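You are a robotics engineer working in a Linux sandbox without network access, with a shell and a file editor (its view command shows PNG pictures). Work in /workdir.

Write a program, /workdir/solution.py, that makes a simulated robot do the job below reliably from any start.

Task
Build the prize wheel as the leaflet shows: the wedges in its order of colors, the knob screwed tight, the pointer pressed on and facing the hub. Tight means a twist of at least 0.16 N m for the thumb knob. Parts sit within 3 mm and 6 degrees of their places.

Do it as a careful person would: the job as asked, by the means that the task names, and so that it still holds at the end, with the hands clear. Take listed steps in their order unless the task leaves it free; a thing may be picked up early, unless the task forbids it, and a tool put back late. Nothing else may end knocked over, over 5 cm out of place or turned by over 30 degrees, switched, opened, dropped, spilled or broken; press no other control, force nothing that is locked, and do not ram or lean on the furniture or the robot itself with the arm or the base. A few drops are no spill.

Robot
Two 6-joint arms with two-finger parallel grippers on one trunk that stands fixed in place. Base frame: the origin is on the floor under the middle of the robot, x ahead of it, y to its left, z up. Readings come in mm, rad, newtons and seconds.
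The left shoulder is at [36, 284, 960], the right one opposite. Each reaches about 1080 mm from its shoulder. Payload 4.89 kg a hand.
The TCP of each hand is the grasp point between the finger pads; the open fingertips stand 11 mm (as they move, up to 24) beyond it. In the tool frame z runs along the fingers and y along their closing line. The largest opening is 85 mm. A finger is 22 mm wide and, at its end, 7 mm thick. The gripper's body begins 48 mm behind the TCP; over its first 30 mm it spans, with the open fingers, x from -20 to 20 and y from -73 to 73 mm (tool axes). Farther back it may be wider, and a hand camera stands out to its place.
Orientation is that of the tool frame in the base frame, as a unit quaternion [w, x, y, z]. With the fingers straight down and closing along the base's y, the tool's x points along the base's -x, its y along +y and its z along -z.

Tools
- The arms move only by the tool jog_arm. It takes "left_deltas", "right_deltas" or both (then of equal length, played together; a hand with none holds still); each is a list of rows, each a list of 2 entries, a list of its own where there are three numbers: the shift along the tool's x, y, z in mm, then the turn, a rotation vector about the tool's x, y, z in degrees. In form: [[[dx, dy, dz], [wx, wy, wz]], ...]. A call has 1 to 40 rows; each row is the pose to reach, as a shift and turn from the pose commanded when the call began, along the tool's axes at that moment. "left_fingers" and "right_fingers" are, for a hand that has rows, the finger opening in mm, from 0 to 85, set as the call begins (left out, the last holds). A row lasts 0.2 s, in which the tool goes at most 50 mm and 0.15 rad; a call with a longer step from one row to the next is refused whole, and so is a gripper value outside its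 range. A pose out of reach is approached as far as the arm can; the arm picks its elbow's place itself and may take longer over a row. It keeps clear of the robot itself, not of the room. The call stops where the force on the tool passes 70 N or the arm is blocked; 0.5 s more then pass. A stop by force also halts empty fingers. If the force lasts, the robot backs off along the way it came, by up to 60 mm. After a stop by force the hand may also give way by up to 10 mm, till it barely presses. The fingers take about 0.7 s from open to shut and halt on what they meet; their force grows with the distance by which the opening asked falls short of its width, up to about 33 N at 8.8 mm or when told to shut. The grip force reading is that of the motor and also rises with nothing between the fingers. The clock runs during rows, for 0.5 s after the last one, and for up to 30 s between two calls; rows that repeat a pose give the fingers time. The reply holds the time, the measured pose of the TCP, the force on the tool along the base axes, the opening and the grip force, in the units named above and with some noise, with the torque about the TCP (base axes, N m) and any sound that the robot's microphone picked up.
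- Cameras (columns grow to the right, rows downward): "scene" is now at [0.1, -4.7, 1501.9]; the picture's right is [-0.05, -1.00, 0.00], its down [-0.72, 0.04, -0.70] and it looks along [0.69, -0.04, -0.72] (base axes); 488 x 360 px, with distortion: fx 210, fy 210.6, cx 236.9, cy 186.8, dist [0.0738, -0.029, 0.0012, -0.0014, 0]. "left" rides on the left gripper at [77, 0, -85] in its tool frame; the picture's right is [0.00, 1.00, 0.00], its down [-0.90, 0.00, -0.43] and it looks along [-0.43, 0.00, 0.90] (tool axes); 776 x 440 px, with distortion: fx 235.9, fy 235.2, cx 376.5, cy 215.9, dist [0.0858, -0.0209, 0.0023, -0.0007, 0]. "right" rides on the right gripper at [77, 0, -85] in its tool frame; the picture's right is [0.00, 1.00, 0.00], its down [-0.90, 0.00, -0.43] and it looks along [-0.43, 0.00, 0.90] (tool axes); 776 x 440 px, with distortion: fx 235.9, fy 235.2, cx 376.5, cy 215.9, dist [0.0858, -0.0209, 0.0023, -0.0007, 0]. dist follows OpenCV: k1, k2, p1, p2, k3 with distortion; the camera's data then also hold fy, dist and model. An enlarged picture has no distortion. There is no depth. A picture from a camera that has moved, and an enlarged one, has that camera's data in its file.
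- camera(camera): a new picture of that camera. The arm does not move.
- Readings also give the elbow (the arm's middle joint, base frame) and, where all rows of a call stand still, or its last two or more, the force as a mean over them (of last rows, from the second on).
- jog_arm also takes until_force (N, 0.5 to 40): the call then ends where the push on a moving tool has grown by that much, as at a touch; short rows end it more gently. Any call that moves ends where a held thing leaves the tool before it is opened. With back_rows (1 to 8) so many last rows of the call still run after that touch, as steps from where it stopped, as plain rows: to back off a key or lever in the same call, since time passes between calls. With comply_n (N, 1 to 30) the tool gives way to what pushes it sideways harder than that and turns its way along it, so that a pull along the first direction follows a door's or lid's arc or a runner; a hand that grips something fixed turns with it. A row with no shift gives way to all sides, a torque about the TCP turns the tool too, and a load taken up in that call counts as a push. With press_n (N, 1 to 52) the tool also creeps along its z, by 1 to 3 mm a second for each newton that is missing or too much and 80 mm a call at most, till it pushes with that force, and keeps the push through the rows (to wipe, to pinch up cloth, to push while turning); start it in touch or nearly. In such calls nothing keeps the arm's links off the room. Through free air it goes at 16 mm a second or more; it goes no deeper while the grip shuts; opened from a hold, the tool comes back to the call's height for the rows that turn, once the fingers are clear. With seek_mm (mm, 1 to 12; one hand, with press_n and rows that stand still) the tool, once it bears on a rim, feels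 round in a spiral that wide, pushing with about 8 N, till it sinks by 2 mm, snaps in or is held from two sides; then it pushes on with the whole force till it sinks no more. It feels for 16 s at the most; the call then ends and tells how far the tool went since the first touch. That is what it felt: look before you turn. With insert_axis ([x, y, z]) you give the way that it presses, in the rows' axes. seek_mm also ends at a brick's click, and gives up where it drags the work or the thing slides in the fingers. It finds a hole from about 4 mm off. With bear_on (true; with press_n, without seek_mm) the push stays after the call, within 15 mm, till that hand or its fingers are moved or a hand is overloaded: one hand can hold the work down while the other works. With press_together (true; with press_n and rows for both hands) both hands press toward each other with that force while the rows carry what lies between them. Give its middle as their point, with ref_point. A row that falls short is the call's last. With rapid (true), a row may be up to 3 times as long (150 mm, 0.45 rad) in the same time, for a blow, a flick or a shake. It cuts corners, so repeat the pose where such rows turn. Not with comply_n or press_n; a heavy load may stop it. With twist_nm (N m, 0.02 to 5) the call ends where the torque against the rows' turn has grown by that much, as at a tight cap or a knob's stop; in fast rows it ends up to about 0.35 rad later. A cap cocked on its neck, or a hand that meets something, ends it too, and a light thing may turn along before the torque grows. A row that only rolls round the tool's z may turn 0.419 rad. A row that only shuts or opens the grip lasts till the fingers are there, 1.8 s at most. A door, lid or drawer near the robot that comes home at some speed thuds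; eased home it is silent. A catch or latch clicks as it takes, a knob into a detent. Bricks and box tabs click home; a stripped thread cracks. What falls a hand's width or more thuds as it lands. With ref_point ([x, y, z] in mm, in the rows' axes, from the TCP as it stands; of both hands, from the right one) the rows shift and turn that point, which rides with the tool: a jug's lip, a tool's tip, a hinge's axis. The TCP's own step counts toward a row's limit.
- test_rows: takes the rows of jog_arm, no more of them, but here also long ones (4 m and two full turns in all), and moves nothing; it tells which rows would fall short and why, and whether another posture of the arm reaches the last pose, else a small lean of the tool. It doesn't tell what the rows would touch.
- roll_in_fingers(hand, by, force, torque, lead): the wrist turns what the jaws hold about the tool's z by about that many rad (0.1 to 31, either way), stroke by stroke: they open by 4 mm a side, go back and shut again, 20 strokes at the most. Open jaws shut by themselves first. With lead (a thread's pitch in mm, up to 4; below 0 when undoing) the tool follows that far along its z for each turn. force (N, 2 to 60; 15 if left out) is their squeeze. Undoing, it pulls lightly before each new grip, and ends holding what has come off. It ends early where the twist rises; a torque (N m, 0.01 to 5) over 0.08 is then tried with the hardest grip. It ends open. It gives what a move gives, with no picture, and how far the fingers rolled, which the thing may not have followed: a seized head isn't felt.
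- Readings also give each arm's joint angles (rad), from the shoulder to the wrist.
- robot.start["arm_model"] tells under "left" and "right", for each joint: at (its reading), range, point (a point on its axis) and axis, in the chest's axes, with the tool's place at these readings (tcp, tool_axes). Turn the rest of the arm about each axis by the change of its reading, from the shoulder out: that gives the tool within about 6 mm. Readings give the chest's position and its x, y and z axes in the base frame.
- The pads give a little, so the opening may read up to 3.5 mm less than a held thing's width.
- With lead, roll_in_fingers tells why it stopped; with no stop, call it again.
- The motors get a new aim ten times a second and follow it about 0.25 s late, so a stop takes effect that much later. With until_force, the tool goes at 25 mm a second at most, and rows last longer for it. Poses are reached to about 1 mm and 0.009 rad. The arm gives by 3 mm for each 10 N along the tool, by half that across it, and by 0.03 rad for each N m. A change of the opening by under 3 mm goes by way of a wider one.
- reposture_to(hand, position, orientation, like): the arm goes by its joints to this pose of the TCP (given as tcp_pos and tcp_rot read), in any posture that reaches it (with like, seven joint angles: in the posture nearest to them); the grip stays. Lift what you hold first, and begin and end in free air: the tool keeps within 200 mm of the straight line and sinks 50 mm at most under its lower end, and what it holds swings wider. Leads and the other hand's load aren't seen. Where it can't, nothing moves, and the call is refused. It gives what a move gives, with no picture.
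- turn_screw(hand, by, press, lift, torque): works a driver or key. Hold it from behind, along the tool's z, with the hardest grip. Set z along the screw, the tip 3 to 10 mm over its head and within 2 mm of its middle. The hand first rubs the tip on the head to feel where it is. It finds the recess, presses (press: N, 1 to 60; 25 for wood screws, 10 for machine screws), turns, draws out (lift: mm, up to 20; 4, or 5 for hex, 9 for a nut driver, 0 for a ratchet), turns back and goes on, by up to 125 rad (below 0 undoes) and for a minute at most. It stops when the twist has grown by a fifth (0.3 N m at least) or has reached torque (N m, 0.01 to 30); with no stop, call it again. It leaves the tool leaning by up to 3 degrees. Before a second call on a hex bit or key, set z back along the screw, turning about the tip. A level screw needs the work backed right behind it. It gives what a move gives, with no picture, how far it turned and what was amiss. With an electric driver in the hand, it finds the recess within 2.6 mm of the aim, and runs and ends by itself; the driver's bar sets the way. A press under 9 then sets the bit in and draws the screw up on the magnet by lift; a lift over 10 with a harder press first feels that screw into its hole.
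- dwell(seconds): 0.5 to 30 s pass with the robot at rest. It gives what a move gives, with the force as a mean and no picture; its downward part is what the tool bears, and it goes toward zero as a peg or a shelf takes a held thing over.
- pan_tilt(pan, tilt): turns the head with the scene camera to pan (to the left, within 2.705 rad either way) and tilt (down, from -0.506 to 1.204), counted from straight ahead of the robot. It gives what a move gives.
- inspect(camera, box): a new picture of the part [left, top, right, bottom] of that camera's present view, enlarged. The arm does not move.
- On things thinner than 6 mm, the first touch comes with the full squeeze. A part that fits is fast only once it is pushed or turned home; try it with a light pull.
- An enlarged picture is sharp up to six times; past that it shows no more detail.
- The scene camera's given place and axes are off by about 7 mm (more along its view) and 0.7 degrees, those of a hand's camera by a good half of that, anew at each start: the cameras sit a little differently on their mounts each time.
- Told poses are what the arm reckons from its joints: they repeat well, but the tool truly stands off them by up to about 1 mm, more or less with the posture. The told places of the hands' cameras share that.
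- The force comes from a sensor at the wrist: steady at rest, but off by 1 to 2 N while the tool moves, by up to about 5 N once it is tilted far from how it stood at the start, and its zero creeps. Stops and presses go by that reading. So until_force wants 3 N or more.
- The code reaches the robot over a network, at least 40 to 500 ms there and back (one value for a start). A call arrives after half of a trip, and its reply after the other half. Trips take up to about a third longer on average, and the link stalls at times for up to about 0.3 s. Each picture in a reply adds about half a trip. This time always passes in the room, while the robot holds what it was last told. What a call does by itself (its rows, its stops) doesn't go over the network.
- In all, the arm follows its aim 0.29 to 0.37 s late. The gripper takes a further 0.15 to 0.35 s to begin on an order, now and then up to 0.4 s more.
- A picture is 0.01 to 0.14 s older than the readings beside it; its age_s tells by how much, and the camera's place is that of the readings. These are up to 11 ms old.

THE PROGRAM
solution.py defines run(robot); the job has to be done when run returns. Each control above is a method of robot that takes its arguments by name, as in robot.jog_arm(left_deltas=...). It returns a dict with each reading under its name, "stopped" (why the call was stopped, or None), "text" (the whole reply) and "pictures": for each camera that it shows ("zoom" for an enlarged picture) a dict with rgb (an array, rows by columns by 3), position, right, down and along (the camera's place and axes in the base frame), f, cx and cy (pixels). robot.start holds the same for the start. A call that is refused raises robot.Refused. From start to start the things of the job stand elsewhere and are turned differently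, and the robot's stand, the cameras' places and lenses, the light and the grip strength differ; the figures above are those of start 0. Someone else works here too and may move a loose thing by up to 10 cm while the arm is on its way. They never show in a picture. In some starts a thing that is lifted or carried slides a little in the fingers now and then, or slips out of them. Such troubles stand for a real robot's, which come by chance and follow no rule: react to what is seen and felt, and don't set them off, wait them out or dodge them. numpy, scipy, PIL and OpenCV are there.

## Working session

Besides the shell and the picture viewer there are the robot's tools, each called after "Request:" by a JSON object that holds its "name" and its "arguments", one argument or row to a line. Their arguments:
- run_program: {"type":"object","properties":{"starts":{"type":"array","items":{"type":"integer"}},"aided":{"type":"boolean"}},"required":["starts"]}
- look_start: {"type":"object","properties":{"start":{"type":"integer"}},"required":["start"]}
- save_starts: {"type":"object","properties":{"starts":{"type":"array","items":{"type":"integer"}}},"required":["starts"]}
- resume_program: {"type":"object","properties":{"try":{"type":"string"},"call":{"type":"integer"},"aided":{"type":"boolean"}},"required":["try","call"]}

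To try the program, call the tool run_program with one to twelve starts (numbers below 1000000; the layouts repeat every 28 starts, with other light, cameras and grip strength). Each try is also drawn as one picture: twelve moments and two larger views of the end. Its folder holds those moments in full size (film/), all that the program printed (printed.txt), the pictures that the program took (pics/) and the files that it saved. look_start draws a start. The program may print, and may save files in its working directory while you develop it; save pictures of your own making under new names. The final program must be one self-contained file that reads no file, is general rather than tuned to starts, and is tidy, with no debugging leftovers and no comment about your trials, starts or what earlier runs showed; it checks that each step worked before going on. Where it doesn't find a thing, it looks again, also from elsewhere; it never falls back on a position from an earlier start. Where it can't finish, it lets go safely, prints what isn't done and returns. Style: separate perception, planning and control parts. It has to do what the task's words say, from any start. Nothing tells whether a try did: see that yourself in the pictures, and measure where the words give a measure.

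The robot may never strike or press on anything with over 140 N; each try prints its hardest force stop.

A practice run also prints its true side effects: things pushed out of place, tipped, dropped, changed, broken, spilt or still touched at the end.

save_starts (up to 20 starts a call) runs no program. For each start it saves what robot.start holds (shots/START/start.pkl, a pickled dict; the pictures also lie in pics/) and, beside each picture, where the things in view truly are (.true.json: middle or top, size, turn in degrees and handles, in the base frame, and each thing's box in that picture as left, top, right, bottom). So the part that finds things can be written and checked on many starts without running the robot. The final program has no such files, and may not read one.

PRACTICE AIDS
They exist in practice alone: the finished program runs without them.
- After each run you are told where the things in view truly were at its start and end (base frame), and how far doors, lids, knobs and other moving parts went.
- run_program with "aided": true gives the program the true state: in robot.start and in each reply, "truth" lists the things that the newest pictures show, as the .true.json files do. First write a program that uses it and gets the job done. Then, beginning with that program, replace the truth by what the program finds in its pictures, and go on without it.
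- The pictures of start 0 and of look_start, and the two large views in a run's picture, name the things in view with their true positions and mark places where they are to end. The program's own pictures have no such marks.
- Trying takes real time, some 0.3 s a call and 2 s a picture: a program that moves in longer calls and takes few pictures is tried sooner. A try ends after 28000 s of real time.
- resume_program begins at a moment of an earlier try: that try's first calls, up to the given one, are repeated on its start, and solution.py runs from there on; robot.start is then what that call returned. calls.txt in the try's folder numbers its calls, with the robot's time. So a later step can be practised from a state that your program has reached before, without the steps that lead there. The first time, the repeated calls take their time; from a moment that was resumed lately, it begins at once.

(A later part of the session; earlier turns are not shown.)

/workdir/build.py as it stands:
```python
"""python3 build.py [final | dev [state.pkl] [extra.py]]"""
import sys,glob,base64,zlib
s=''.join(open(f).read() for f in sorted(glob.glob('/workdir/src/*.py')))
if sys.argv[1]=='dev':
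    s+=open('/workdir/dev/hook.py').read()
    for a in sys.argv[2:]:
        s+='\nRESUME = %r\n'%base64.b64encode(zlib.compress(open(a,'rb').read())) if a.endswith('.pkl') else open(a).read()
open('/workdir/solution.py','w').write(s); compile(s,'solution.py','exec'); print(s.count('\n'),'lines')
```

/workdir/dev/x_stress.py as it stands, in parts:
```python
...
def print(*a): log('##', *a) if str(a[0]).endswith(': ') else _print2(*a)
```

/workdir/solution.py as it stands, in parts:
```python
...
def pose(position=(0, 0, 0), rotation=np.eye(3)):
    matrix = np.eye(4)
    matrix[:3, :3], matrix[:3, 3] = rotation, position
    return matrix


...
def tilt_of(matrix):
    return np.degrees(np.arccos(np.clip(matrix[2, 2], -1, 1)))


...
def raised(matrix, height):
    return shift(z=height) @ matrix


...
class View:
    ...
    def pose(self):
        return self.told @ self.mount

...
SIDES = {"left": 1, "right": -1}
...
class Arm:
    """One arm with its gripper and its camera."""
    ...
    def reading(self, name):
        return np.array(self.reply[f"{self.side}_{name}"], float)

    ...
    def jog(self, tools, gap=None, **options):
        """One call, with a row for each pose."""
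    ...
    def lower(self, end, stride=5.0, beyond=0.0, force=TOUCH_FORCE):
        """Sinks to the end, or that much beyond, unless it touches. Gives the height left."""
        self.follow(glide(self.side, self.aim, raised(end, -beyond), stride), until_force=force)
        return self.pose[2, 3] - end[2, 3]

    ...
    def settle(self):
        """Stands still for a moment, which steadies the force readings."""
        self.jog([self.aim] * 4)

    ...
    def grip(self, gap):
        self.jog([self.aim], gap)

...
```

Request:
{"name": "run_program", "arguments": {
  "starts": [2812,2813,2814,2815,2816,2817,2818,2819,2820,2821,2822,2823]
}}

```text
start 2812: the program ran to its end; ended at 843 s after 401 calls; force stops 0; side effects: none; picture: runs/021_start2812/film.png
truly, at the start (base frame, mm): wheel stand middle [805.0, -57.0, 778.0], turned -91.0 degrees; glide collar middle [652.0, -288.0, 745.0], turned -29.0 degrees; ribbed disc middle [821.0, 272.0, 754.0], turned -84.0 degrees; red wedge middle [894.0, -457.0, 753.0], turned -68.0 degrees; white wedge middle [773.0, -335.0, 753.0], turned -167.0 degrees; blue wedge middle [672.0, -582.0, 753.0], turned -91.0 degrees; yellow wedge middle [834.0, -565.0, 753.0], turned 22.0 degrees; purple wedge middle [612.0, -97.0, 753.0], turned 150.0 degrees; green wedge middle [884.0, -254.0, 753.0], turned 25.0 degrees; black wedge middle [671.0, -444.0, 753.0], turned -57.0 degrees; orange wedge middle [781.0, -452.0, 753.0], turned 68.0 degrees; hub cover middle [647.0, 182.0, 749.0], turned -88.0 degrees; thumb knob middle [631.0, 63.0, 753.0], turned 25.0 degrees; arrow pointer middle [643.0, 277.0, 766.0], turned 21.0 degrees
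truly, at the end (base frame, mm): wheel stand middle [805.0, -57.0, 778.0], turned -91.0 degrees; glide collar middle [806.0, -37.0, 765.0], turned -11.0 degrees; ribbed disc middle [806.0, -37.0, 784.0], turned -92.0 degrees; red wedge middle [804.0, -96.0, 789.0], turned -92.0 degrees; white wedge middle [846.0, -80.0, 789.0], turned -47.0 degrees; blue wedge middle [864.0, -40.0, 789.0], turned -2.0 degrees; yellow wedge middle [848.0, 2.0, 789.0], turned 43.0 degrees; purple wedge middle [808.0, 21.0, 789.0], turned 88.0 degrees; green wedge middle [766.0, 6.0, 789.0], turned 133.0 degrees; black wedge middle [748.0, -35.0, 789.0], turned 178.0 degrees; orange wedge middle [763.0, -77.0, 789.0], turned -137.0 degrees; hub cover middle [806.0, -37.0, 794.0], turned -111.0 degrees; thumb knob middle [806.0, -37.0, 818.0], turned 44.0 degrees; arrow pointer middle [803.0, -144.0, 786.0], turned -92.0 degrees
Leaflet, clockwise: yellow wedge, blue wedge, white wedge, red wedge, orange wedge, black wedge, green wedge, purple wedge
Fitted: collar
Fitted: disc
Fitted: yellow wedge
Fitted: blue wedge
Fitted: white wedge
Fitted: red wedge
Fitted: orange wedge
Fitted: black wedge
Fitted: green wedge
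Fitted: purple wedge
Fitted: hub cover
The knob took a twist of 0.57 N m
Fitted: knob
Fitted: pointer
The prize wheel is complete.

start 2813: the program ran to its end; ended at 1162 s after 544 calls; force stops 0; side effects: none; picture: runs/021_start2813/film.png
truly, at the start (base frame, mm): wheel stand middle [803.0, -53.0, 778.0], turned -93.0 degrees; glide collar middle [638.0, 8.0, 745.0], turned 156.0 degrees; ribbed disc middle [824.0, 267.0, 754.0], turned -84.0 degrees; red wedge middle [829.0, -505.0, 753.0], turned 92.0 degrees; white wedge middle [605.0, -131.0, 753.0], turned -45.0 degrees; blue wedge middle [884.0, -340.0, 753.0], turned 90.0 degrees; yellow wedge middle [677.0, -519.0, 753.0], turned -120.0 degrees; purple wedge middle [770.0, -250.0, 753.0], turned 105.0 degrees; green wedge middle [893.0, -243.0, 753.0], turned -174.0 degrees; black wedge middle [645.0, -309.0, 753.0], turned 89.0 degrees; orange wedge middle [775.0, -368.0, 753.0], turned 56.0 degrees; hub cover middle [649.0, 154.0, 749.0], turned 154.0 degrees; thumb knob middle [661.0, 391.0, 753.0], turned -58.0 degrees; arrow pointer middle [638.0, 323.0, 766.0], turned -139.0 degrees
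truly, at the end (base frame, mm): wheel stand middle [802.0, -52.0, 778.0], turned -93.0 degrees; glide collar middle [803.0, -32.0, 765.0], turned 158.0 degrees; ribbed disc middle [803.0, -32.0, 784.0], turned -93.0 degrees; red wedge middle [800.0, -91.0, 789.0], turned -93.0 degrees; white wedge middle [843.0, -76.0, 789.0], turned -48.0 degrees; blue wedge middle [861.0, -35.0, 789.0], turned -3.0 degrees; yellow wedge middle [847.0, 7.0, 789.0], turned 42.0 degrees; purple wedge middle [806.0, 26.0, 789.0], turned 87.0 degrees; green wedge middle [764.0, 11.0, 789.0], turned 132.0 degrees; black wedge middle [744.0, -29.0, 789.0], turned 178.0 degrees; orange wedge middle [759.0, -72.0, 789.0], turned -138.0 degrees; hub cover middle [803.0, -32.0, 794.0], turned 138.0 degrees; thumb knob middle [803.0, -32.0, 818.0], turned -138.0 degrees; arrow pointer middle [797.0, -139.0, 786.0], turned -93.0 degrees
Trouble with the kit: the left camera's views disagree
Leaflet, clockwise: yellow wedge, blue wedge, white wedge, red wedge, orange wedge, black wedge, green wedge, purple wedge
Fitted: collar
Fitted: disc
Fitted: yellow wedge
Fitted: blue wedge
Fitted: white wedge
Fitted: red wedge
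Fitted: orange wedge
Fitted: black wedge
Fitted: green wedge
Fitted: purple wedge
Trouble with the hub cover: the hub cover is not where it was
Fitted: hub cover
The knob took a twist of 0.60 N m
Fitted: knob
Trouble with the pointer: it came off at a light pull
Trouble with the pointer: the right hand met something
Trouble with the pointer: it came off at a light pull
Fitted: pointer
The prize wheel is complete.

start 2814: the program ran to its end; ended at 966 s after 466 calls; force stops 0; side effects: none; picture: runs/021_start2814/film.png
truly, at the start (base frame, mm): wheel stand middle [877.0, 51.0, 778.0], turned -85.0 degrees; glide collar middle [698.0, 163.0, 745.0], turned 178.0 degrees; ribbed disc middle [877.0, 330.0, 754.0], turned -81.0 degrees; red wedge middle [902.0, -256.0, 753.0], turned 87.0 degrees; white wedge middle [715.0, -166.0, 753.0], turned 175.0 degrees; blue wedge middle [671.0, 21.0, 753.0], turned 82.0 degrees; yellow wedge middle [968.0, -372.0, 753.0], turned 55.0 degrees; purple wedge middle [808.0, -188.0, 753.0], turned -1.0 degrees; green wedge middle [919.0, -149.0, 753.0], turned -68.0 degrees; black wedge middle [729.0, -295.0, 753.0], turned -166.0 degrees; orange wedge middle [753.0, -411.0, 753.0], turned -10.0 degrees; hub cover middle [884.0, 539.0, 749.0], turned -74.0 degrees; thumb knob middle [692.0, 434.0, 753.0], turned 14.0 degrees; arrow pointer middle [694.0, 497.0, 766.0], turned 28.0 degrees
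truly, at the end (base frame, mm): wheel stand middle [876.0, 51.0, 778.0], turned -84.0 degrees; glide collar middle [875.0, 70.0, 765.0], turned 176.0 degrees; ribbed disc middle [874.0, 70.0, 784.0], turned -93.0 degrees; red wedge middle [871.0, 12.0, 789.0], turned -93.0 degrees; white wedge middle [914.0, 27.0, 789.0], turned -48.0 degrees; blue wedge middle [932.0, 68.0, 789.0], turned -3.0 degrees; yellow wedge middle [917.0, 110.0, 789.0], turned 43.0 degrees; purple wedge middle [877.0, 128.0, 789.0], turned 87.0 degrees; green wedge middle [835.0, 113.0, 789.0], turned 133.0 degrees; black wedge middle [815.0, 73.0, 789.0], turned 178.0 degrees; orange wedge middle [831.0, 31.0, 789.0], turned -138.0 degrees; hub cover middle [875.0, 71.0, 794.0], turned -107.0 degrees; thumb knob middle [874.0, 71.0, 818.0], turned 51.0 degrees; arrow pointer middle [885.0, -36.0, 786.0], turned -84.0 degrees
Leaflet, clockwise: yellow wedge, blue wedge, white wedge, red wedge, orange wedge, black wedge, green wedge, purple wedge
Fitted: collar
Fitted: disc
Fitted: yellow wedge
Fitted: blue wedge
Fitted: white wedge
Fitted: red wedge
Fitted: orange wedge
Fitted: black wedge
Fitted: green wedge
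Fitted: purple wedge
Fitted: hub cover
The knob took a twist of 0.45 N m
Fitted: knob
Trouble with the pointer: it came off at a light pull
Trouble with the pointer: the pointer is not where it was
Fitted: pointer
The prize wheel is complete.

start 2815: the program ran to its end; ended at 1064 s after 529 calls; force stops 0; side effects: none; picture: runs/021_start2815/film.png
truly, at the start (base frame, mm): wheel stand middle [824.0, 102.0, 778.0], turned -87.0 degrees; glide collar middle [643.0, 160.0, 745.0], turned -151.0 degrees; ribbed disc middle [860.0, 372.0, 754.0], turned -15.0 degrees; red wedge middle [769.0, -267.0, 753.0], turned 6.0 degrees; white wedge middle [678.0, -85.0, 753.0], turned -3.0 degrees; blue wedge middle [906.0, -328.0, 753.0], turned -19.0 degrees; yellow wedge middle [668.0, -387.0, 753.0], turned 5.0 degrees; purple wedge middle [790.0, -164.0, 753.0], turned 170.0 degrees; green wedge middle [898.0, -126.0, 753.0], turned -38.0 degrees; black wedge middle [647.0, -213.0, 753.0], turned 13.0 degrees; orange wedge middle [798.0, -409.0, 753.0], turned 99.0 degrees; hub cover middle [632.0, 332.0, 749.0], turned -75.0 degrees; thumb knob middle [700.0, 615.0, 753.0], turned -85.0 degrees; arrow pointer middle [687.0, 468.0, 766.0], turned 85.0 degrees
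truly, at the end (base frame, mm): wheel stand middle [823.0, 101.0, 778.0], turned -87.0 degrees; glide collar middle [822.0, 122.0, 765.0], turned -159.0 degrees; ribbed disc middle [822.0, 121.0, 784.0], turned -46.0 degrees; red wedge middle [821.0, 63.0, 789.0], turned -91.0 degrees; white wedge middle [863.0, 80.0, 789.0], turned -46.0 degrees; blue wedge middle [881.0, 120.0, 789.0], turned -1.0 degrees; yellow wedge middle [864.0, 162.0, 789.0], turned 45.0 degrees; purple wedge middle [823.0, 180.0, 789.0], turned 89.0 degrees; green wedge middle [781.0, 163.0, 789.0], turned 134.0 degrees; black wedge middle [764.0, 122.0, 789.0], turned 179.0 degrees; orange wedge middle [781.0, 81.0, 789.0], turned -136.0 degrees; hub cover middle [822.0, 121.0, 794.0], turned -87.0 degrees; thumb knob middle [822.0, 121.0, 818.0], turned -132.0 degrees; arrow pointer middle [827.0, 15.0, 786.0], turned -88.0 degrees
Trouble with the kit: the left camera's views disagree
Leaflet, clockwise: yellow wedge, blue wedge, white wedge, red wedge, orange wedge, black wedge, green wedge, purple wedge
Fitted: collar
Fitted: disc
Fitted: yellow wedge
Fitted: blue wedge
Fitted: white wedge
Fitted: red wedge
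Fitted: orange wedge
Trouble with the black wedge: it has shifted too far in the fingers
Fitted: black wedge
Fitted: green wedge
Fitted: purple wedge
Fitted: hub cover
The knob took a twist of 0.50 N m
Fitted: knob
Trouble with the pointer: it came off at a light pull
Trouble with the pointer: it came off at a light pull
Fitted: pointer
The prize wheel is complete.

start 2816: the program ran to its end; ended at 1209 s after 495 calls; force stops 0; side effects: none; picture: runs/021_start2816/film.png
truly, at the start (base frame, mm): wheel stand middle [805.0, -18.0, 778.0], turned 172.0 degrees; glide collar middle [953.0, 162.0, 745.0], turned -152.0 degrees; ribbed disc middle [875.0, 327.0, 754.0], turned 91.0 degrees; red wedge middle [694.0, -440.0, 753.0], turned 48.0 degrees; white wedge middle [718.0, -210.0, 753.0], turned -159.0 degrees; blue wedge middle [1040.0, -265.0, 753.0], turned 147.0 degrees; yellow wedge middle [865.0, -324.0, 753.0], turned 119.0 degrees; purple wedge middle [820.0, -195.0, 753.0], turned 89.0 degrees; green wedge middle [937.0, -201.0, 753.0], turned -175.0 degrees; black wedge middle [704.0, -320.0, 753.0], turned -2.0 degrees; orange wedge middle [934.0, -468.0, 753.0], turned 102.0 degrees; hub cover middle [703.0, 272.0, 749.0], turned -120.0 degrees; thumb knob middle [689.0, 539.0, 753.0], turned -9.0 degrees; arrow pointer middle [796.0, 515.0, 766.0], turned -24.0 degrees
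truly, at the end (base frame, mm): wheel stand middle [804.0, -18.0, 778.0], turned 172.0 degrees; glide collar middle [824.0, -21.0, 765.0], turned -163.0 degrees; ribbed disc middle [824.0, -21.0, 784.0], turned 81.0 degrees; red wedge middle [768.0, -12.0, 789.0], turned 171.0 degrees; white wedge middle [776.0, -55.0, 789.0], turned -144.0 degrees; blue wedge middle [815.0, -78.0, 789.0], turned -99.0 degrees; yellow wedge middle [859.0, -68.0, 789.0], turned -54.0 degrees; purple wedge middle [882.0, -30.0, 789.0], turned -8.0 degrees; green wedge middle [871.0, 14.0, 789.0], turned 36.0 degrees; black wedge middle [833.0, 37.0, 789.0], turned 81.0 degrees; orange wedge middle [790.0, 26.0, 789.0], turned 126.0 degrees; hub cover middle [824.0, -21.0, 794.0], turned -143.0 degrees; thumb knob middle [824.0, -21.0, 818.0], turned -53.0 degrees; arrow pointer middle [718.0, -6.0, 786.0], turned 172.0 degrees
Leaflet, clockwise: yellow wedge, blue wedge, white wedge, red wedge, orange wedge, black wedge, green wedge, purple wedge
Fitted: collar
Fitted: disc
Fitted: yellow wedge
Fitted: blue wedge
Fitted: white wedge
Fitted: red wedge
Fitted: orange wedge
Fitted: black wedge
Trouble with the green wedge: it doesn't sit right
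Fitted: green wedge
Fitted: purple wedge
Fitted: hub cover
The knob took a twist of 0.38 N m
Fitted: knob
Trouble with the pointer: it came off at a light pull
Fitted: pointer
The prize wheel is complete.

start 2817: the program ran to its end; ended at 820 s after 442 calls; force stops 0; side effects: none; picture: runs/021_start2817/film.png
truly, at the start (base frame, mm): wheel stand middle [897.0, -81.0, 778.0], turned 180.0 degrees; glide collar middle [794.0, 87.0, 745.0], turned -119.0 degrees; ribbed disc middle [921.0, 268.0, 754.0], turned -169.0 degrees; red wedge middle [825.0, -319.0, 753.0], turned 0.0 degrees; white wedge middle [688.0, -169.0, 753.0], turned 77.0 degrees; blue wedge middle [723.0, -268.0, 753.0], turned 178.0 degrees; yellow wedge middle [703.0, -554.0, 753.0], turned 71.0 degrees; purple wedge middle [926.0, -452.0, 753.0], turned -87.0 degrees; green wedge middle [991.0, -298.0, 753.0], turned -9.0 degrees; black wedge middle [714.0, -422.0, 753.0], turned 132.0 degrees; orange wedge middle [819.0, -545.0, 753.0], turned 114.0 degrees; hub cover middle [705.0, -60.0, 749.0], turned -93.0 degrees; thumb knob middle [905.0, 113.0, 753.0], turned 98.0 degrees; arrow pointer middle [767.0, 176.0, 766.0], turned 112.0 degrees
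truly, at the end (base frame, mm): wheel stand middle [899.0, -81.0, 778.0], turned 180.0 degrees; glide collar middle [919.0, -81.0, 765.0], turned -158.0 degrees; ribbed disc middle [919.0, -82.0, 784.0], turned -134.0 degrees; red wedge middle [860.0, -82.0, 789.0], turned -179.0 degrees; white wedge middle [878.0, -123.0, 789.0], turned -134.0 degrees; blue wedge middle [919.0, -140.0, 789.0], turned -89.0 degrees; yellow wedge middle [961.0, -123.0, 789.0], turned -44.0 degrees; purple wedge middle [976.0, -80.0, 789.0], turned 1.0 degrees; green wedge middle [959.0, -40.0, 789.0], turned 46.0 degrees; black wedge middle [918.0, -24.0, 789.0], turned 91.0 degrees; orange wedge middle [876.0, -41.0, 789.0], turned 136.0 degrees; hub cover middle [919.0, -81.0, 794.0], turned -92.0 degrees; thumb knob middle [919.0, -81.0, 818.0], turned 90.0 degrees; arrow pointer middle [812.0, -81.0, 786.0], turned 179.0 degrees
Leaflet, clockwise: yellow wedge, blue wedge, white wedge, red wedge, orange wedge, black wedge, green wedge, purple wedge
Fitted: collar
Fitted: disc
Fitted: yellow wedge
Fitted: blue wedge
Fitted: white wedge
Fitted: red wedge
Fitted: orange wedge
Fitted: black wedge
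Fitted: green wedge
Fitted: purple wedge
Fitted: hub cover
The knob took a twist of 0.63 N m
Fitted: knob
Fitted: pointer
The prize wheel is complete.

start 2818: the program ran to its end; ended at 711 s after 389 calls; force stops 0; side effects: none; picture: runs/021_start2818/film.png
truly, at the start (base frame, mm): wheel stand middle [867.0, 88.0, 778.0], turned 1.0 degrees; glide collar middle [732.0, 240.0, 745.0], turned -90.0 degrees; ribbed disc middle [895.0, 347.0, 754.0], turned -86.0 degrees; red wedge middle [814.0, -251.0, 753.0], turned -7.0 degrees; white wedge middle [692.0, -197.0, 753.0], turned 50.0 degrees; blue wedge middle [923.0, -299.0, 753.0], turned 101.0 degrees; yellow wedge middle [725.0, -492.0, 753.0], turned 107.0 degrees; purple wedge middle [806.0, -94.0, 753.0], turned -15.0 degrees; green wedge middle [1000.0, -92.0, 753.0], turned 148.0 degrees; black wedge middle [695.0, -320.0, 753.0], turned -177.0 degrees; orange wedge middle [813.0, -370.0, 753.0], turned 169.0 degrees; hub cover middle [735.0, 335.0, 749.0], turned -79.0 degrees; thumb knob middle [691.0, 115.0, 753.0], turned -176.0 degrees; arrow pointer middle [857.0, 517.0, 766.0], turned -24.0 degrees
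truly, at the end (base frame, mm): wheel stand middle [866.0, 87.0, 778.0], turned 1.0 degrees; glide collar middle [847.0, 87.0, 765.0], turned -60.0 degrees; ribbed disc middle [847.0, 87.0, 784.0], turned -83.0 degrees; red wedge middle [905.0, 94.0, 789.0], turned 6.0 degrees; white wedge middle [883.0, 134.0, 789.0], turned 52.0 degrees; blue wedge middle [839.0, 146.0, 789.0], turned 97.0 degrees; yellow wedge middle [802.0, 123.0, 789.0], turned 142.0 degrees; purple wedge middle [789.0, 81.0, 789.0], turned -173.0 degrees; green wedge middle [811.0, 42.0, 789.0], turned -128.0 degrees; black wedge middle [853.0, 31.0, 789.0], turned -83.0 degrees; orange wedge middle [892.0, 52.0, 789.0], turned -38.0 degrees; hub cover middle [847.0, 87.0, 794.0], turned -100.0 degrees; thumb knob middle [846.0, 87.0, 818.0], turned -178.0 degrees; arrow pointer middle [953.0, 89.0, 786.0], turned 1.0 degrees
Leaflet, clockwise: yellow wedge, blue wedge, white wedge, red wedge, orange wedge, black wedge, green wedge, purple wedge
Fitted: collar
Fitted: disc
Fitted: yellow wedge
Fitted: blue wedge
Fitted: white wedge
Fitted: red wedge
Fitted: orange wedge
Fitted: black wedge
Fitted: green wedge
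Fitted: purple wedge
Fitted: hub cover
The knob took a twist of 0.57 N m
Fitted: knob
Fitted: pointer
The prize wheel is complete.

start 2819: the program ran to its end; ended at 1267 s after 532 calls; force stops 0; side effects: none; picture: runs/021_start2819/film.png
truly, at the start (base frame, mm): wheel stand middle [739.0, 117.0, 778.0], turned -87.0 degrees; glide collar middle [674.0, -70.0, 745.0], turned -91.0 degrees; ribbed disc middle [797.0, 408.0, 754.0], turned -80.0 degrees; red wedge middle [759.0, -207.0, 753.0], turned -4.0 degrees; white wedge middle [590.0, -117.0, 753.0], turned 178.0 degrees; blue wedge middle [922.0, -65.0, 753.0], turned -81.0 degrees; yellow wedge middle [623.0, -325.0, 753.0], turned -94.0 degrees; purple wedge middle [887.0, -240.0, 753.0], turned 58.0 degrees; green wedge middle [781.0, -92.0, 753.0], turned 108.0 degrees; black wedge middle [579.0, -221.0, 753.0], turned -152.0 degrees; orange wedge middle [776.0, -309.0, 753.0], turned -119.0 degrees; hub cover middle [589.0, 512.0, 749.0], turned 27.0 degrees; thumb knob middle [562.0, 353.0, 753.0], turned 61.0 degrees; arrow pointer middle [760.0, 611.0, 766.0], turned -59.0 degrees
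truly, at the end (base frame, mm): wheel stand middle [738.0, 117.0, 778.0], turned -87.0 degrees; glide collar middle [737.0, 137.0, 765.0], turned -69.0 degrees; ribbed disc middle [737.0, 137.0, 784.0], turned -94.0 degrees; red wedge middle [733.0, 79.0, 789.0], turned -94.0 degrees; white wedge middle [776.0, 92.0, 789.0], turned -49.0 degrees; blue wedge middle [796.0, 133.0, 789.0], turned -4.0 degrees; yellow wedge middle [782.0, 176.0, 789.0], turned 41.0 degrees; purple wedge middle [741.0, 196.0, 789.0], turned 86.0 degrees; green wedge middle [699.0, 180.0, 789.0], turned 131.0 degrees; black wedge middle [679.0, 140.0, 789.0], turned 176.0 degrees; orange wedge middle [694.0, 99.0, 789.0], turned -139.0 degrees; hub cover middle [738.0, 137.0, 794.0], turned 0.0 degrees; thumb knob middle [737.0, 137.0, 818.0], turned 48.0 degrees; arrow pointer middle [743.0, 30.0, 786.0], turned -86.0 degrees
Leaflet, clockwise: yellow wedge, blue wedge, white wedge, red wedge, orange wedge, black wedge, green wedge, purple wedge
Fitted: collar
Fitted: disc
Fitted: yellow wedge
Fitted: blue wedge
Fitted: white wedge
Fitted: red wedge
Fitted: orange wedge
Trouble with the black wedge: the black wedge is not where it was
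Fitted: black wedge
Fitted: green wedge
Fitted: purple wedge
The black wedge needs a closer look
Trouble with the black wedge: the black wedge is nowhere to be seen
Fitted: black wedge
Trouble with the hub cover: the fingers don't hold it
Fitted: hub cover
The knob took a twist of 0.52 N m
Fitted: knob
Fitted: pointer
The prize wheel is complete.

start 2820: the program ran to its end; ended at 811 s after 434 calls; force stops 0; side effects: none; picture: runs/021_start2820/film.png
truly, at the start (base frame, mm): wheel stand middle [878.0, -86.0, 778.0], turned 88.0 degrees; glide collar middle [751.0, 304.0, 745.0], turned -27.0 degrees; ribbed disc middle [985.0, 238.0, 754.0], turned -97.0 degrees; red wedge middle [815.0, -405.0, 753.0], turned 3.0 degrees; white wedge middle [780.0, -303.0, 753.0], turned -82.0 degrees; blue wedge middle [979.0, -454.0, 753.0], turned 109.0 degrees; yellow wedge middle [880.0, -566.0, 753.0], turned 57.0 degrees; purple wedge middle [688.0, -446.0, 753.0], turned -55.0 degrees; green wedge middle [983.0, -349.0, 753.0], turned 170.0 degrees; black wedge middle [705.0, -189.0, 753.0], turned 16.0 degrees; orange wedge middle [742.0, -614.0, 753.0], turned -65.0 degrees; hub cover middle [728.0, 201.0, 749.0], turned 26.0 degrees; thumb knob middle [668.0, 369.0, 753.0], turned 151.0 degrees; arrow pointer middle [848.0, 400.0, 766.0], turned -91.0 degrees
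truly, at the end (base frame, mm): wheel stand middle [880.0, -85.0, 778.0], turned 88.0 degrees; glide collar middle [879.0, -105.0, 765.0], turned -68.0 degrees; ribbed disc middle [879.0, -105.0, 784.0], turned -133.0 degrees; red wedge middle [876.0, -46.0, 789.0], turned 92.0 degrees; white wedge middle [836.0, -65.0, 789.0], turned 137.0 degrees; blue wedge middle [821.0, -107.0, 789.0], turned -178.0 degrees; yellow wedge middle [839.0, -147.0, 789.0], turned -133.0 degrees; purple wedge middle [881.0, -162.0, 789.0], turned -88.0 degrees; green wedge middle [922.0, -144.0, 789.0], turned -42.0 degrees; black wedge middle [937.0, -103.0, 789.0], turned 2.0 degrees; orange wedge middle [918.0, -61.0, 789.0], turned 47.0 degrees; hub cover middle [879.0, -105.0, 794.0], turned -2.0 degrees; thumb knob middle [879.0, -105.0, 818.0], turned 132.0 degrees; arrow pointer middle [883.0, 2.0, 786.0], turned 87.0 degrees
Leaflet, clockwise: yellow wedge, blue wedge, white wedge, red wedge, orange wedge, black wedge, green wedge, purple wedge
Fitted: collar
Fitted: disc
Fitted: yellow wedge
Fitted: blue wedge
Fitted: white wedge
Fitted: red wedge
Fitted: orange wedge
Fitted: black wedge
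Fitted: green wedge
Fitted: purple wedge
Fitted: hub cover
The knob took a twist of 0.06 N m
The knob took a twist of 0.34 N m
Fitted: knob
Fitted: pointer
The prize wheel is complete.

start 2821: the program ran to its end; ended at 945 s after 439 calls; force stops 0; side effects: none; picture: runs/021_start2821/film.png
truly, at the start (base frame, mm): wheel stand middle [805.0, -33.0, 778.0], turned -88.0 degrees; glide collar middle [627.0, 229.0, 745.0], turned 117.0 degrees; ribbed disc middle [781.0, 228.0, 754.0], turned -178.0 degrees; red wedge middle [781.0, -387.0, 753.0], turned 7.0 degrees; white wedge middle [717.0, -568.0, 753.0], turned 99.0 degrees; blue wedge middle [964.0, -334.0, 753.0], turned 37.0 degrees; yellow wedge middle [680.0, -454.0, 753.0], turned -172.0 degrees; purple wedge middle [773.0, -274.0, 753.0], turned -67.0 degrees; green wedge middle [955.0, -217.0, 753.0], turned 177.0 degrees; black wedge middle [640.0, -229.0, 753.0], turned -45.0 degrees; orange wedge middle [894.0, -461.0, 753.0], turned 34.0 degrees; hub cover middle [632.0, 446.0, 749.0], turned 114.0 degrees; thumb knob middle [635.0, 319.0, 753.0], turned 173.0 degrees; arrow pointer middle [811.0, 453.0, 766.0], turned -153.0 degrees
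truly, at the end (base frame, mm): wheel stand middle [804.0, -33.0, 778.0], turned -88.0 degrees; glide collar middle [804.0, -13.0, 765.0], turned 97.0 degrees; ribbed disc middle [803.0, -13.0, 784.0], turned 179.0 degrees; red wedge middle [802.0, -72.0, 789.0], turned -91.0 degrees; white wedge middle [844.0, -55.0, 789.0], turned -46.0 degrees; blue wedge middle [862.0, -14.0, 789.0], turned -1.0 degrees; yellow wedge middle [845.0, 27.0, 789.0], turned 44.0 degrees; purple wedge middle [804.0, 46.0, 789.0], turned 89.0 degrees; green wedge middle [763.0, 29.0, 789.0], turned 134.0 degrees; black wedge middle [746.0, -12.0, 789.0], turned 179.0 degrees; orange wedge middle [762.0, -54.0, 789.0], turned -136.0 degrees; hub cover middle [804.0, -13.0, 794.0], turned 72.0 degrees; thumb knob middle [804.0, -13.0, 818.0], turned 137.0 degrees; arrow pointer middle [808.0, -120.0, 786.0], turned -88.0 degrees
Leaflet, clockwise: yellow wedge, blue wedge, white wedge, red wedge, orange wedge, black wedge, green wedge, purple wedge
Fitted: collar
Fitted: disc
Fitted: yellow wedge
Fitted: blue wedge
Fitted: white wedge
Trouble with the red wedge: the fingers don't hold it
Trouble with the red wedge: the red wedge is not where it was
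Fitted: red wedge
Fitted: orange wedge
Fitted: black wedge
Fitted: green wedge
Fitted: purple wedge
Fitted: hub cover
The knob took a twist of 0.50 N m
Fitted: knob
Fitted: pointer
The prize wheel is complete.

start 2822: the program ran to its end; ended at 752 s after 403 calls; force stops 0; side effects: none; picture: runs/021_start2822/film.png
truly, at the start (base frame, mm): wheel stand middle [850.0, 166.0, 778.0], turned -91.0 degrees; glide collar middle [658.0, 42.0, 745.0], turned 77.0 degrees; ribbed disc middle [877.0, 420.0, 754.0], turned -83.0 degrees; red wedge middle [637.0, -118.0, 753.0], turned 7.0 degrees; white wedge middle [756.0, -81.0, 753.0], turned -13.0 degrees; blue wedge middle [788.0, -224.0, 753.0], turned -124.0 degrees; yellow wedge middle [654.0, -276.0, 753.0], turned 31.0 degrees; purple wedge middle [901.0, -158.0, 753.0], turned 159.0 degrees; green wedge middle [916.0, -271.0, 753.0], turned 57.0 degrees; black wedge middle [886.0, -48.0, 753.0], turned -153.0 degrees; orange wedge middle [811.0, -388.0, 753.0], turned -143.0 degrees; hub cover middle [638.0, 192.0, 749.0], turned 40.0 degrees; thumb knob middle [622.0, 526.0, 753.0], turned 89.0 degrees; arrow pointer middle [656.0, 342.0, 766.0], turned -147.0 degrees
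truly, at the end (base frame, mm): wheel stand middle [849.0, 167.0, 778.0], turned -91.0 degrees; glide collar middle [849.0, 187.0, 765.0], turned 105.0 degrees; ribbed disc middle [850.0, 187.0, 784.0], turned -91.0 degrees; red wedge middle [849.0, 128.0, 789.0], turned -91.0 degrees; white wedge middle [891.0, 144.0, 789.0], turned -46.0 degrees; blue wedge middle [908.0, 186.0, 789.0], turned -2.0 degrees; yellow wedge middle [892.0, 227.0, 789.0], turned 44.0 degrees; purple wedge middle [851.0, 245.0, 789.0], turned 89.0 degrees; green wedge middle [810.0, 228.0, 789.0], turned 134.0 degrees; black wedge middle [791.0, 188.0, 789.0], turned 179.0 degrees; orange wedge middle [807.0, 146.0, 789.0], turned -135.0 degrees; hub cover middle [850.0, 186.0, 794.0], turned 54.0 degrees; thumb knob middle [849.0, 187.0, 818.0], turned 44.0 degrees; arrow pointer middle [847.0, 80.0, 786.0], turned -91.0 degrees
Leaflet, clockwise: yellow wedge, blue wedge, white wedge, red wedge, orange wedge, black wedge, green wedge, purple wedge
Fitted: collar
Fitted: disc
Trouble with the yellow wedge: the yellow wedge is not where it was
Fitted: yellow wedge
Fitted: blue wedge
Fitted: white wedge
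Fitted: red wedge
Fitted: orange wedge
Fitted: black wedge
Fitted: green wedge
Fitted: purple wedge
Fitted: hub cover
The knob took a twist of 0.58 N m
Fitted: knob
Fitted: pointer
The prize wheel is complete.

start 2823: the program ran to its end; ended at 801 s after 410 calls; force stops 0; side effects: none; picture: runs/021_start2823/film.png
truly, at the start (base frame, mm): wheel stand middle [846.0, 125.0, 778.0], turned -96.0 degrees; glide collar middle [732.0, 344.0, 745.0], turned -95.0 degrees; ribbed disc middle [929.0, 454.0, 754.0], turned -158.0 degrees; red wedge middle [943.0, -337.0, 753.0], turned 179.0 degrees; white wedge middle [696.0, -70.0, 753.0], turned -177.0 degrees; blue wedge middle [932.0, -207.0, 753.0], turned 35.0 degrees; yellow wedge middle [707.0, -295.0, 753.0], turned 148.0 degrees; purple wedge middle [855.0, -97.0, 753.0], turned 11.0 degrees; green wedge middle [991.0, -85.0, 753.0], turned -47.0 degrees; black wedge middle [806.0, -389.0, 753.0], turned 90.0 degrees; orange wedge middle [815.0, -209.0, 753.0], turned 166.0 degrees; hub cover middle [738.0, 511.0, 749.0], turned -106.0 degrees; thumb knob middle [714.0, 620.0, 753.0], turned -81.0 degrees; arrow pointer middle [846.0, 636.0, 766.0], turned -155.0 degrees
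truly, at the end (base frame, mm): wheel stand middle [845.0, 125.0, 778.0], turned -96.0 degrees; glide collar middle [847.0, 145.0, 765.0], turned -110.0 degrees; ribbed disc middle [847.0, 145.0, 784.0], turned 172.0 degrees; red wedge middle [838.0, 87.0, 789.0], turned -98.0 degrees; white wedge middle [882.0, 98.0, 789.0], turned -53.0 degrees; blue wedge middle [905.0, 137.0, 789.0], turned -8.0 degrees; yellow wedge middle [894.0, 180.0, 789.0], turned 37.0 degrees; purple wedge middle [855.0, 202.0, 789.0], turned 81.0 degrees; green wedge middle [811.0, 192.0, 789.0], turned 127.0 degrees; black wedge middle [790.0, 153.0, 789.0], turned 172.0 degrees; orange wedge middle [801.0, 110.0, 789.0], turned -143.0 degrees; hub cover middle [847.0, 145.0, 794.0], turned -136.0 degrees; thumb knob middle [847.0, 145.0, 818.0], turned -141.0 degrees; arrow pointer middle [837.0, 38.0, 786.0], turned -96.0 degrees
Leaflet, clockwise: yellow wedge, blue wedge, white wedge, red wedge, orange wedge, black wedge, green wedge, purple wedge
Fitted: collar
Fitted: disc
Fitted: yellow wedge
Fitted: blue wedge
Fitted: white wedge
Fitted: red wedge
Fitted: orange wedge
Fitted: black wedge
Fitted: green wedge
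Fitted: purple wedge
Fitted: hub cover
The knob took a twist of 0.48 N m
Fitted: knob
Fitted: pointer
The prize wheel is complete.
```

```bash
cd /workdir && cp solution.py dev/solution_021.py && tail -100 runs/021_start2816/calls.txt | cut -c1-220
```

```text
396 976.1 s jog_arm
397 978.7 s jog_arm
398 980.5 s jog_arm
399 982.4 s jog_arm
400 990.4 s jog_arm
401 993.0 s jog_arm
402 993.5 s inspect
403 994.3 s inspect
404 996.4 s jog_arm
405 996.9 s inspect
406 997.7 s inspect
407 999.7 s jog_arm
408 1002.9 s jog_arm
409 1004.6 s jog_arm
410 1007.9 s jog_arm
411 1008.4 s inspect
412 1009.4 s inspect
413 1011.5 s jog_arm
414 1012.0 s inspect
415 1014.5 s jog_arm
416 1017.0 s jog_arm
417 1019.0 s jog_arm
418 1021.0 s jog_arm
419 1024.1 s jog_arm
420 1025.8 s jog_arm
421 1027.5 s jog_arm
422 1030.2 s jog_arm
423 1033.0 s jog_arm
424 1034.8 s jog_arm
425 1036.6 s jog_arm
426 1038.3 s jog_arm
427 1040.1 s jog_arm
428 1041.9 s jog_arm
429 1043.6 s jog_arm
430 1045.4 s jog_arm
431 1047.2 s jog_arm
432 1051.1 s jog_arm
433 1052.9 s jog_arm
434 1056.2 s jog_arm
435 1056.6 s inspect
436 1057.5 s inspect
437 1062.4 s jog_arm
438 1064.2 s jog_arm
439 1064.7 s inspect
440 1065.4 s inspect
441 1066.2 s inspect
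442 1079.5 s jog_arm
443 1080.0 s inspect
444 1081.5 s inspect
445 1084.9 s jog_arm
446 1085.4 s inspect
447 1097.6 s jog_arm
448 1098.1 s inspect
449 1109.8 s jog_arm
450 1110.2 s inspect
451 1121.3 s jog_arm
452 1125.8 s jog_arm
453 1126.3 s inspect
454 1128.8 s jog_arm
455 1131.4 s jog_arm
456 1133.4 s jog_arm
457 1135.3 s jog_arm
458 1138.7 s jog_arm
459 1139.2 s inspect
460 1140.0 s inspect
461 1142.0 s jog_arm
462 1142.5 s inspect
463 1143.3 s inspect
464 1145.4 s jog_arm
465 1148.6 s jog_arm
466 1150.6 s jog_arm
467 1153.8 s jog_arm
468 1154.3 s inspect
469 1155.2 s inspect
470 1157.3 s jog_arm
471 1157.8 s inspect
472 1160.2 s jog_arm
473 1162.8 s jog_arm
474 1164.7 s jog_arm
475 1166.5 s jog_arm
476 1169.7 s jog_arm
477 1171.4 s jog_arm
478 1173.2 s jog_arm
479 1175.0 s jog_arm
480 1176.8 s jog_arm
481 1178.6 s jog_arm
482 1180.3 s jog_arm
483 1182.1 s jog_arm
484 1183.8 s jog_arm
485 1185.6 s jog_arm
486 1187.4 s jog_arm
487 1189.2 s jog_arm
488 1191.0 s jog_arm
489 1194.8 s jog_arm
490 1196.6 s jog_arm
491 1199.9 s jog_arm
492 1200.4 s inspect
493 1201.3 s inspect
494 1206.2 s jog_arm
495 1208.8 s jog_arm
```

```bash
cd /workdir && cat > dev/x_pull.py <<'EOF'

def run(robot):
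    start = dict(robot.dwell(seconds=0.5))
    side = min(SIDES, key=lambda s: start[s + '_tcp_pos'][2])
    arm = Arm.__new__(Arm); arm.robot, arm.side, arm.reply, arm.order, arm.load = robot, side, start, None, None; arm.aim = arm.pose
    def say(t): print(t, 'z %.1f aim %.1f' % (arm.pose[2, 3], arm.aim[2, 3]), arm.reading('wrist_force'), 'g', arm.gap, arm.reading('grasp_force'), arm.reply.get('heard') or '', (arm.reply['stopped'] or '')[:100])
    def pull(n=14):
        out = []
        for k in range(n):
            arm.jog([raised(arm.aim, 0.4)] * 3); out.append('%.1f:%.1f%s' % (arm.pose[2, 3], arm.reading('wrist_force')[2], arm.reply.get('heard') or ''))
        print('  pull', ' '.join(out))
    say(side); print('tilt', tilt_of(arm.pose))
    arm.settle(); say('idle')
    arm.grip(0); say('grip')
    for f in (15, 15, 25):
        arm.lower(arm.aim, stride=1, beyond=20, force=f); say('press %d' % f); pull()
EOF
python3 build.py final && cat dev/x_pull.py >> solution.py
```

```text
2094 lines
```

Request:
{"name": "resume_program", "arguments": {
  "try": "021_start2816",
  "call": 416
}}

```text
start 2816: the program ran to its end; ended at 1111 s after 48 calls; force stops 0; side effects: wheel pointer is still touched; picture: runs/022_start2816/film.png
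truly, at the start (base frame, mm): wheel stand middle [805.0, -18.0, 778.0], turned 172.0 degrees; glide collar middle [953.0, 162.0, 745.0], turned -152.0 degrees; ribbed disc middle [875.0, 327.0, 754.0], turned 91.0 degrees; red wedge middle [694.0, -440.0, 753.0], turned 48.0 degrees; white wedge middle [718.0, -210.0, 753.0], turned -159.0 degrees; blue wedge middle [1040.0, -265.0, 753.0], turned 147.0 degrees; yellow wedge middle [865.0, -324.0, 753.0], turned 119.0 degrees; purple wedge middle [820.0, -195.0, 753.0], turned 89.0 degrees; green wedge middle [937.0, -201.0, 753.0], turned -175.0 degrees; black wedge middle [704.0, -320.0, 753.0], turned -2.0 degrees; orange wedge middle [934.0, -468.0, 753.0], turned 102.0 degrees; hub cover middle [703.0, 272.0, 749.0], turned -120.0 degrees; thumb knob middle [689.0, 539.0, 753.0], turned -9.0 degrees; arrow pointer middle [796.0, 515.0, 766.0], turned -24.0 degrees
truly, at the end (base frame, mm): wheel stand middle [804.0, -18.0, 778.0], turned 172.0 degrees; glide collar middle [824.0, -21.0, 765.0], turned -163.0 degrees; ribbed disc middle [824.0, -21.0, 784.0], turned 81.0 degrees; red wedge middle [768.0, -12.0, 789.0], turned 171.0 degrees; white wedge middle [776.0, -55.0, 789.0], turned -144.0 degrees; blue wedge middle [815.0, -78.0, 789.0], turned -99.0 degrees; yellow wedge middle [859.0, -68.0, 789.0], turned -54.0 degrees; purple wedge middle [882.0, -30.0, 789.0], turned -8.0 degrees; green wedge middle [871.0, 14.0, 789.0], turned 36.0 degrees; black wedge middle [833.0, 37.0, 789.0], turned 81.0 degrees; orange wedge middle [790.0, 26.0, 789.0], turned 126.0 degrees; hub cover middle [824.0, -21.0, 794.0], turned -143.0 degrees; thumb knob middle [824.0, -21.0, 818.0], turned -53.0 degrees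; arrow pointer middle [718.0, -6.0, 792.0], turned 172.0 degrees
left z 814.1 aim 814.1 [-0.4  0.6  0.6] g 40.0 0.1  
tilt 179.7438996884577
idle z 814.1 aim 814.1 [-0.5  0.4  0.3] g 40.0 0.0  
grip z 814.1 aim 814.1 [-0.1  0.7  0.4] g 24.0 20.0  
press 15 z 813.0 aim 813.0 [-0.7  0.4  1.1] g 24.0 20.3 snap stopped in row 11 (left hand): the force on the tool changed by as much as was asked; the commanded 
  pull 813.0:0.5 813.0:0.6 813.0:0.5 814.0:0.8pop 814.0:0.2 814.9:-0.4 814.9:-0.3 815.8:-0.5 815.8:-0.2 816.7:-0.3 816.6:-0.4 816.6:0.1 817.8:-0.2 817.7:-0.6
press 15 z 813.0 aim 813.0 [-1.4  1.1  1.3] g 24.0 20.3 snap stopped in row 15 (left hand): the force on the tool changed by as much as was asked; the commanded 
  pull 813.0:0.2 813.0:0.3 813.0:-2.4 813.0:-2.8 813.0:-5.3 813.0:-6.0 813.0:-6.0 816.1:0.8pop 815.9:0.7 816.7:0.2 816.7:0.5 816.7:0.0 817.6:0.3 817.6:0.2
press 25 z 811.5 aim 811.5 [-1.3  1.1  0.4] g 24.0 19.4 snap stopped in row 20 (left hand): the force on the tool changed by as much as was asked; the commanded 
  pull 811.5:-1.0 811.5:-2.5 812.9:0.5pop 813.6:-0.1 813.6:-0.2 813.6:-0.1 814.6:-0.1 814.6:-0.2 815.6:0.0 815.6:-0.1 816.6:0.1 816.6:0.3 817.2:0.0 817.2:-0.2
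```

```bash
cd /workdir && cat lg.sh; cat dev/hook.py | head -60; ls runs/016* -d | head -3; ls runs/$(ls runs | grep '^018' | head -1)
```

```text
#!/bin/bash
# lg.sh run from to [grep]
awk -v a=$2 -v b=$3 '/^ *[0-9]+ /{n=$1} n>=a && n<=b' runs/$1/log.txt | grep -v "^    [a-z]\|^STATE" | sed 's/ (left hand)//; s/ (right hand)//; s/ Mz [-0-9.]* / /; s/ j6 [-0-9]* / /; s/ [0-9.]*s$//' | tr -s ' ' | grep -E "${4:-.}" | cut -c1-${W:-190}


# ---------------- development hook ----------------
import pickle, time, traceback, sys, base64, zlib
np.set_printoptions(precision=1, suppress=True, linewidth=200)
_OFF = {'stand': -20, 'wedge': 24.5, 'pointer': 17}
_T = {}; _N = [0]; _LOG = []; _B = []
_print = print
def log(*a): _LOG.append(' '.join(str(x) for x in a))
def print(*a): log('##', *a); (None if str(a[0]).startswith(('Fitted', 'Leaflet')) else _print(_N[0], *a))
def _flush(): pickle.dump(_C, open('cases.pkl', 'wb')); open('log.txt', 'w').write('\n'.join(_LOG) + '\n')
def _truth(part):
    for n, t in _T.items():
        if part.name in n and 'centre' in t: return upright(*t['centre'][:2], t['foot_top_z'][0], t['yaw']) @ shift(_OFF.get(n.split()[1], 0)), t.get('tilt')
def _true(part):
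    t = _truth(part)
    return 'err %s tilt %s' % (step_of(inv(part.kind.twin(t[0], part.place)) @ part.place), t[1]) if t else ''
def _p(M): return '%s y%.1f t%.1f' % (M[:3, 3], yaw_of(M), tilt_of(M))
class _Robot:
    def __init__(s, r): s.r = r; s.start = dict(r.start); s.Refused = r.Refused
    def __getattr__(s, name):
        def call(**k):
            r = getattr(s.r, name)(**k); _N[0] += 1
            tr = r.get('truth')
            for t in (tr['things'] if isinstance(tr, dict) else tr) if tr else ():
                o = _T.get(t['name']); _T[t['name']] = t
                if o and 'centre' in t and _B and norm(np.subtract(o['centre'], t['centre'])) > 12 and t['centre'][2] < 770 and not (_B[0].bench.loose and _B[0].bench.loose[0].name in t['name']): print('TRUTH moved', t['name'], o['centre'], t['centre'])
            if name == 'jog_arm':
                d = 'left' if 'left_deltas' in k else 'right'
                log('  %d %.0fs %s n%d' % (_N[0], r['time'], d[0], len(k[d + '_deltas'])), ' '.join('%s=%s' % (a.split('_')[a.endswith('fingers')], b) for a, b in k.items() if 'deltas' not in a and 'axis' not in a),
                    np.array(r[d + '_tcp_pos']), 'F', np.array(r[d + '_wrist_force']), 'Mz', r[d + '_wrist_torque'][2], 'g', r[d + '_finger_gap'], r[d + '_grasp_force'], 'j6 %.0f' % np.degrees(r[d + '_joint angles'][-1]), r.get('heard') or '', (r['stopped'] or '').replace('the force on the tool changed by as much as was asked', 'TOUCH').replace('stopped in ', '').split(';')[0][:110])
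            return r
        return call
def _draw(view, shape, place, tag):
    img = np.ascontiguousarray(view.image[:, :, ::-1]).astype(np.uint8); m = Matches(view, shape, place, 1)
    for p, o in zip(m.pixels, m.pair(0, m.tolerance)[1] / m.weights): cv2.circle(img, tuple(np.round(p * 8).astype(int).tolist()), 12, (255, 255, 0) if o > .5 else (255, 0, 255), -1, cv2.LINE_AA, 3)
    cv2.imwrite('o%03d_%s.jpg' % (_N[0], tag.replace(' ', '_')), img)
_C = []
def _case(what, view, **k): _C.append(dict(what=what, n=_N[0], mount=view.mount, balance=view.balance, screens=[np.float32(x) for x in view.screens], **k))
def _wrap(owner, name, after):
    old = owner[name] if isinstance(owner, dict) else getattr(owner, name)
    def new(*a, **k):
        t = time.process_time(); r = old(*a, **k); after(r, time.process_time() - t, *a); return r
    owner.__setitem__(name, new) if isinstance(owner, dict) else setattr(owner, name, new)
def _a_rec(r, t, view, bench, part, *a):
    _case('sight', view, things={p.name: (p.place, p.fitted) for p in bench.all_but()}, table=bench.table, name=part.name, place=part.place, args=a, true=_truth(part))
    if r is None: log(_N[0], 'sight', part.name, 'NONE %.1fs' % t, _p(part.place), _true(part)); _draw(view, part.kind.shape, part.place, 'none_' + part.name); return
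    q = copy.copy(part); q.place = r.place; free = fit(view, part.kind.shape, r.place, part.kind.spread(1, 1, 3, 3, 3, 2), 1)
    log(_N[0], 'sight', part.name, _p(r.place), 'sup %.2f col %.2f mis %.2f' % (r.support, colour_doubt(view, part, r.place), misgiving(r, bench, part, a[1])), 'moved', step_of(inv(part.place) @ r.place), 'free', step_of(inv(r.place) @ free.place)[2:5], '%.2f' % free.support, _true(q), '%.1fs' % t); _draw(view, part.kind.shape, r.place, part.name)
def _a_grp(r, t, view, group, z):
    q = copy.copy(group[0]); q.place = r.place; _case('group', view, group=[(p.name, p.place) for p in group], z=z, true=_truth(q))
    log(_N[0], 'group', q.name, _p(r.place), 'sup %.2f' % r.support, 'moved', (r.place - group[0].place)[:2, 3], '%.1f' % yaw_of(inv(group[0].place) @ r.place), _true(q), '%.1fs' % t); _draw(view, shape_of(group, group[0].place), r.place, 'group')
def _a_mea(r, t, view, kind, tool, hold):
    name = [p.name for p in _B[0].bench.parts if p.kind is kind][0]; _case('load', view, name=name, tool=tool, hold=hold)
    log(_N[0], 'load', step_of(inv(tool @ hold) @ r.place), 'sup %.2f' % r.support); _draw(view, kind.shape, r.place, 'load')
def _a_on(r, t, b, part):
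    if norm(b.offset(part)[:2]) < 15: log('is_on', part.name, r, b.offset(part))
def _a_low(r, t, *a): log('      left %.1f' % r)
def _a_cal(r, t, *a): log('calib', np.round(step_of(r[0]), 2).tolist(), 'loss %.2f %.1fs' % (r[2], t))
def _a_sur(r, t, sc, *a):
runs/016_start13
runs/016_start15
runs/016_start19
calls.txt
cases.pkl
film
film.png
log.txt
o011_green_wedge.jpg
o012_green_wedge.jpg
o014_green_wedge.jpg
o016_green_wedge.jpg
o018_green_wedge.jpg
o020_green_wedge.jpg
o022_green_wedge.jpg
o026_yellow_wedge.jpg
o027_yellow_wedge.jpg
o029_yellow_wedge.jpg
o031_yellow_wedge.jpg
o033_yellow_wedge.jpg
o035_yellow_wedge.jpg
o037_yellow_wedge.jpg
o046_collar.jpg
o052_load.jpg
o053_group.jpg
o055_load.jpg
o056_group.jpg
o061_collar.jpg
o062_group.jpg
o064_disc.jpg
o070_load.jpg
o072_load.jpg
o077_disc.jpg
o081_yellow_wedge.jpg
o095_group.jpg
o096_group.jpg
o100_yellow_wedge.jpg
o102_yellow_wedge.jpg
o105_yellow_wedge.jpg
o111_load.jpg
o112_group.jpg
o114_load.jpg
o115_group.jpg
o120_yellow_wedge.jpg
o121_group.jpg
o124_blue_wedge.jpg
o139_group.jpg
o140_group.jpg
o143_blue_wedge.jpg
o145_blue_wedge.jpg
o147_blue_wedge.jpg
o153_load.jpg
o154_group.jpg
o156_load.jpg
o157_group.jpg
o162_blue_wedge.jpg
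o163_group.jpg
o165_white_wedge.jpg
o171_load.jpg
o172_group.jpg
o174_load.jpg
o175_group.jpg
o180_white_wedge.jpg
o181_group.jpg
o184_red_wedge.jpg
o190_load.jpg
o191_group.jpg
o193_load.jpg
o194_group.jpg
o199_red_wedge.jpg
o200_group.jpg
o202_orange_wedge.jpg
o209_load.jpg
o210_group.jpg
o212_load.jpg
o213_group.jpg
o218_orange_wedge.jpg
o219_group.jpg
o221_none_black_wedge.jpg
o227_group.jpg
o228_group.jpg
o230_black_wedge.jpg
o232_black_wedge.jpg
o234_black_wedge.jpg
o240_load.jpg
o241_group.jpg
o243_load.jpg
o244_group.jpg
o249_black_wedge.jpg
o250_group.jpg
o253_green_wedge.jpg
o259_load.jpg
o260_group.jpg
o262_load.jpg
o263_group.jpg
o268_green_wedge.jpg
o269_group.jpg
o272_purple_wedge.jpg
o278_load.jpg
o279_group.jpg
o281_load.jpg
o282_group.jpg
o287_purple_wedge.jpg
o288_group.jpg
o290_group.jpg
o291_group.jpg
o292_yellow_wedge.jpg
o293_blue_wedge.jpg
o294_white_wedge.jpg
o295_red_wedge.jpg
o296_orange_wedge.jpg
o297_black_wedge.jpg
o298_green_wedge.jpg
o299_purple_wedge.jpg
o302_hub_cover.jpg
o308_load.jpg
o309_group.jpg
o311_load.jpg
o312_group.jpg
o317_hub_cover.jpg
o318_group.jpg
o321_knob.jpg
o335_group.jpg
o336_group.jpg
o338_knob.jpg
o340_knob.jpg
o343_knob.jpg
o345_knob.jpg
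o355_knob.jpg
o357_knob.jpg
o371_group.jpg
o372_group.jpg
o374_knob.jpg
o376_knob.jpg
o379_knob.jpg
o389_knob.jpg
o393_knob.jpg
o399_load.jpg
o400_group.jpg
o402_load.jpg
o403_group.jpg
o408_knob.jpg
o409_group.jpg
o411_knob.jpg
o461_knob.jpg
o464_knob.jpg
o478_knob.jpg
o479_group.jpg
o483_pointer.jpg
o497_group.jpg
o498_group.jpg
o501_pointer.jpg
o503_pointer.jpg
o505_pointer.jpg
o515_pointer.jpg
o519_pointer.jpg
o535_group.jpg
o536_group.jpg
o538_pointer.jpg
o540_pointer.jpg
o543_pointer.jpg
o549_load.jpg
o550_group.jpg
o552_load.jpg
o553_group.jpg
o558_pointer.jpg
o559_group.jpg
o562_pointer.jpg
o571_pointer.jpg
o572_group.jpg
pics
printed.txt
solution.py
state044.pkl
state062.pkl
state077.pkl
state121.pkl
state163.pkl
state181.pkl
state200.pkl
state219.pkl
state250.pkl
state269.pkl
state288.pkl
state318.pkl
state479.pkl
state572.pkl
```

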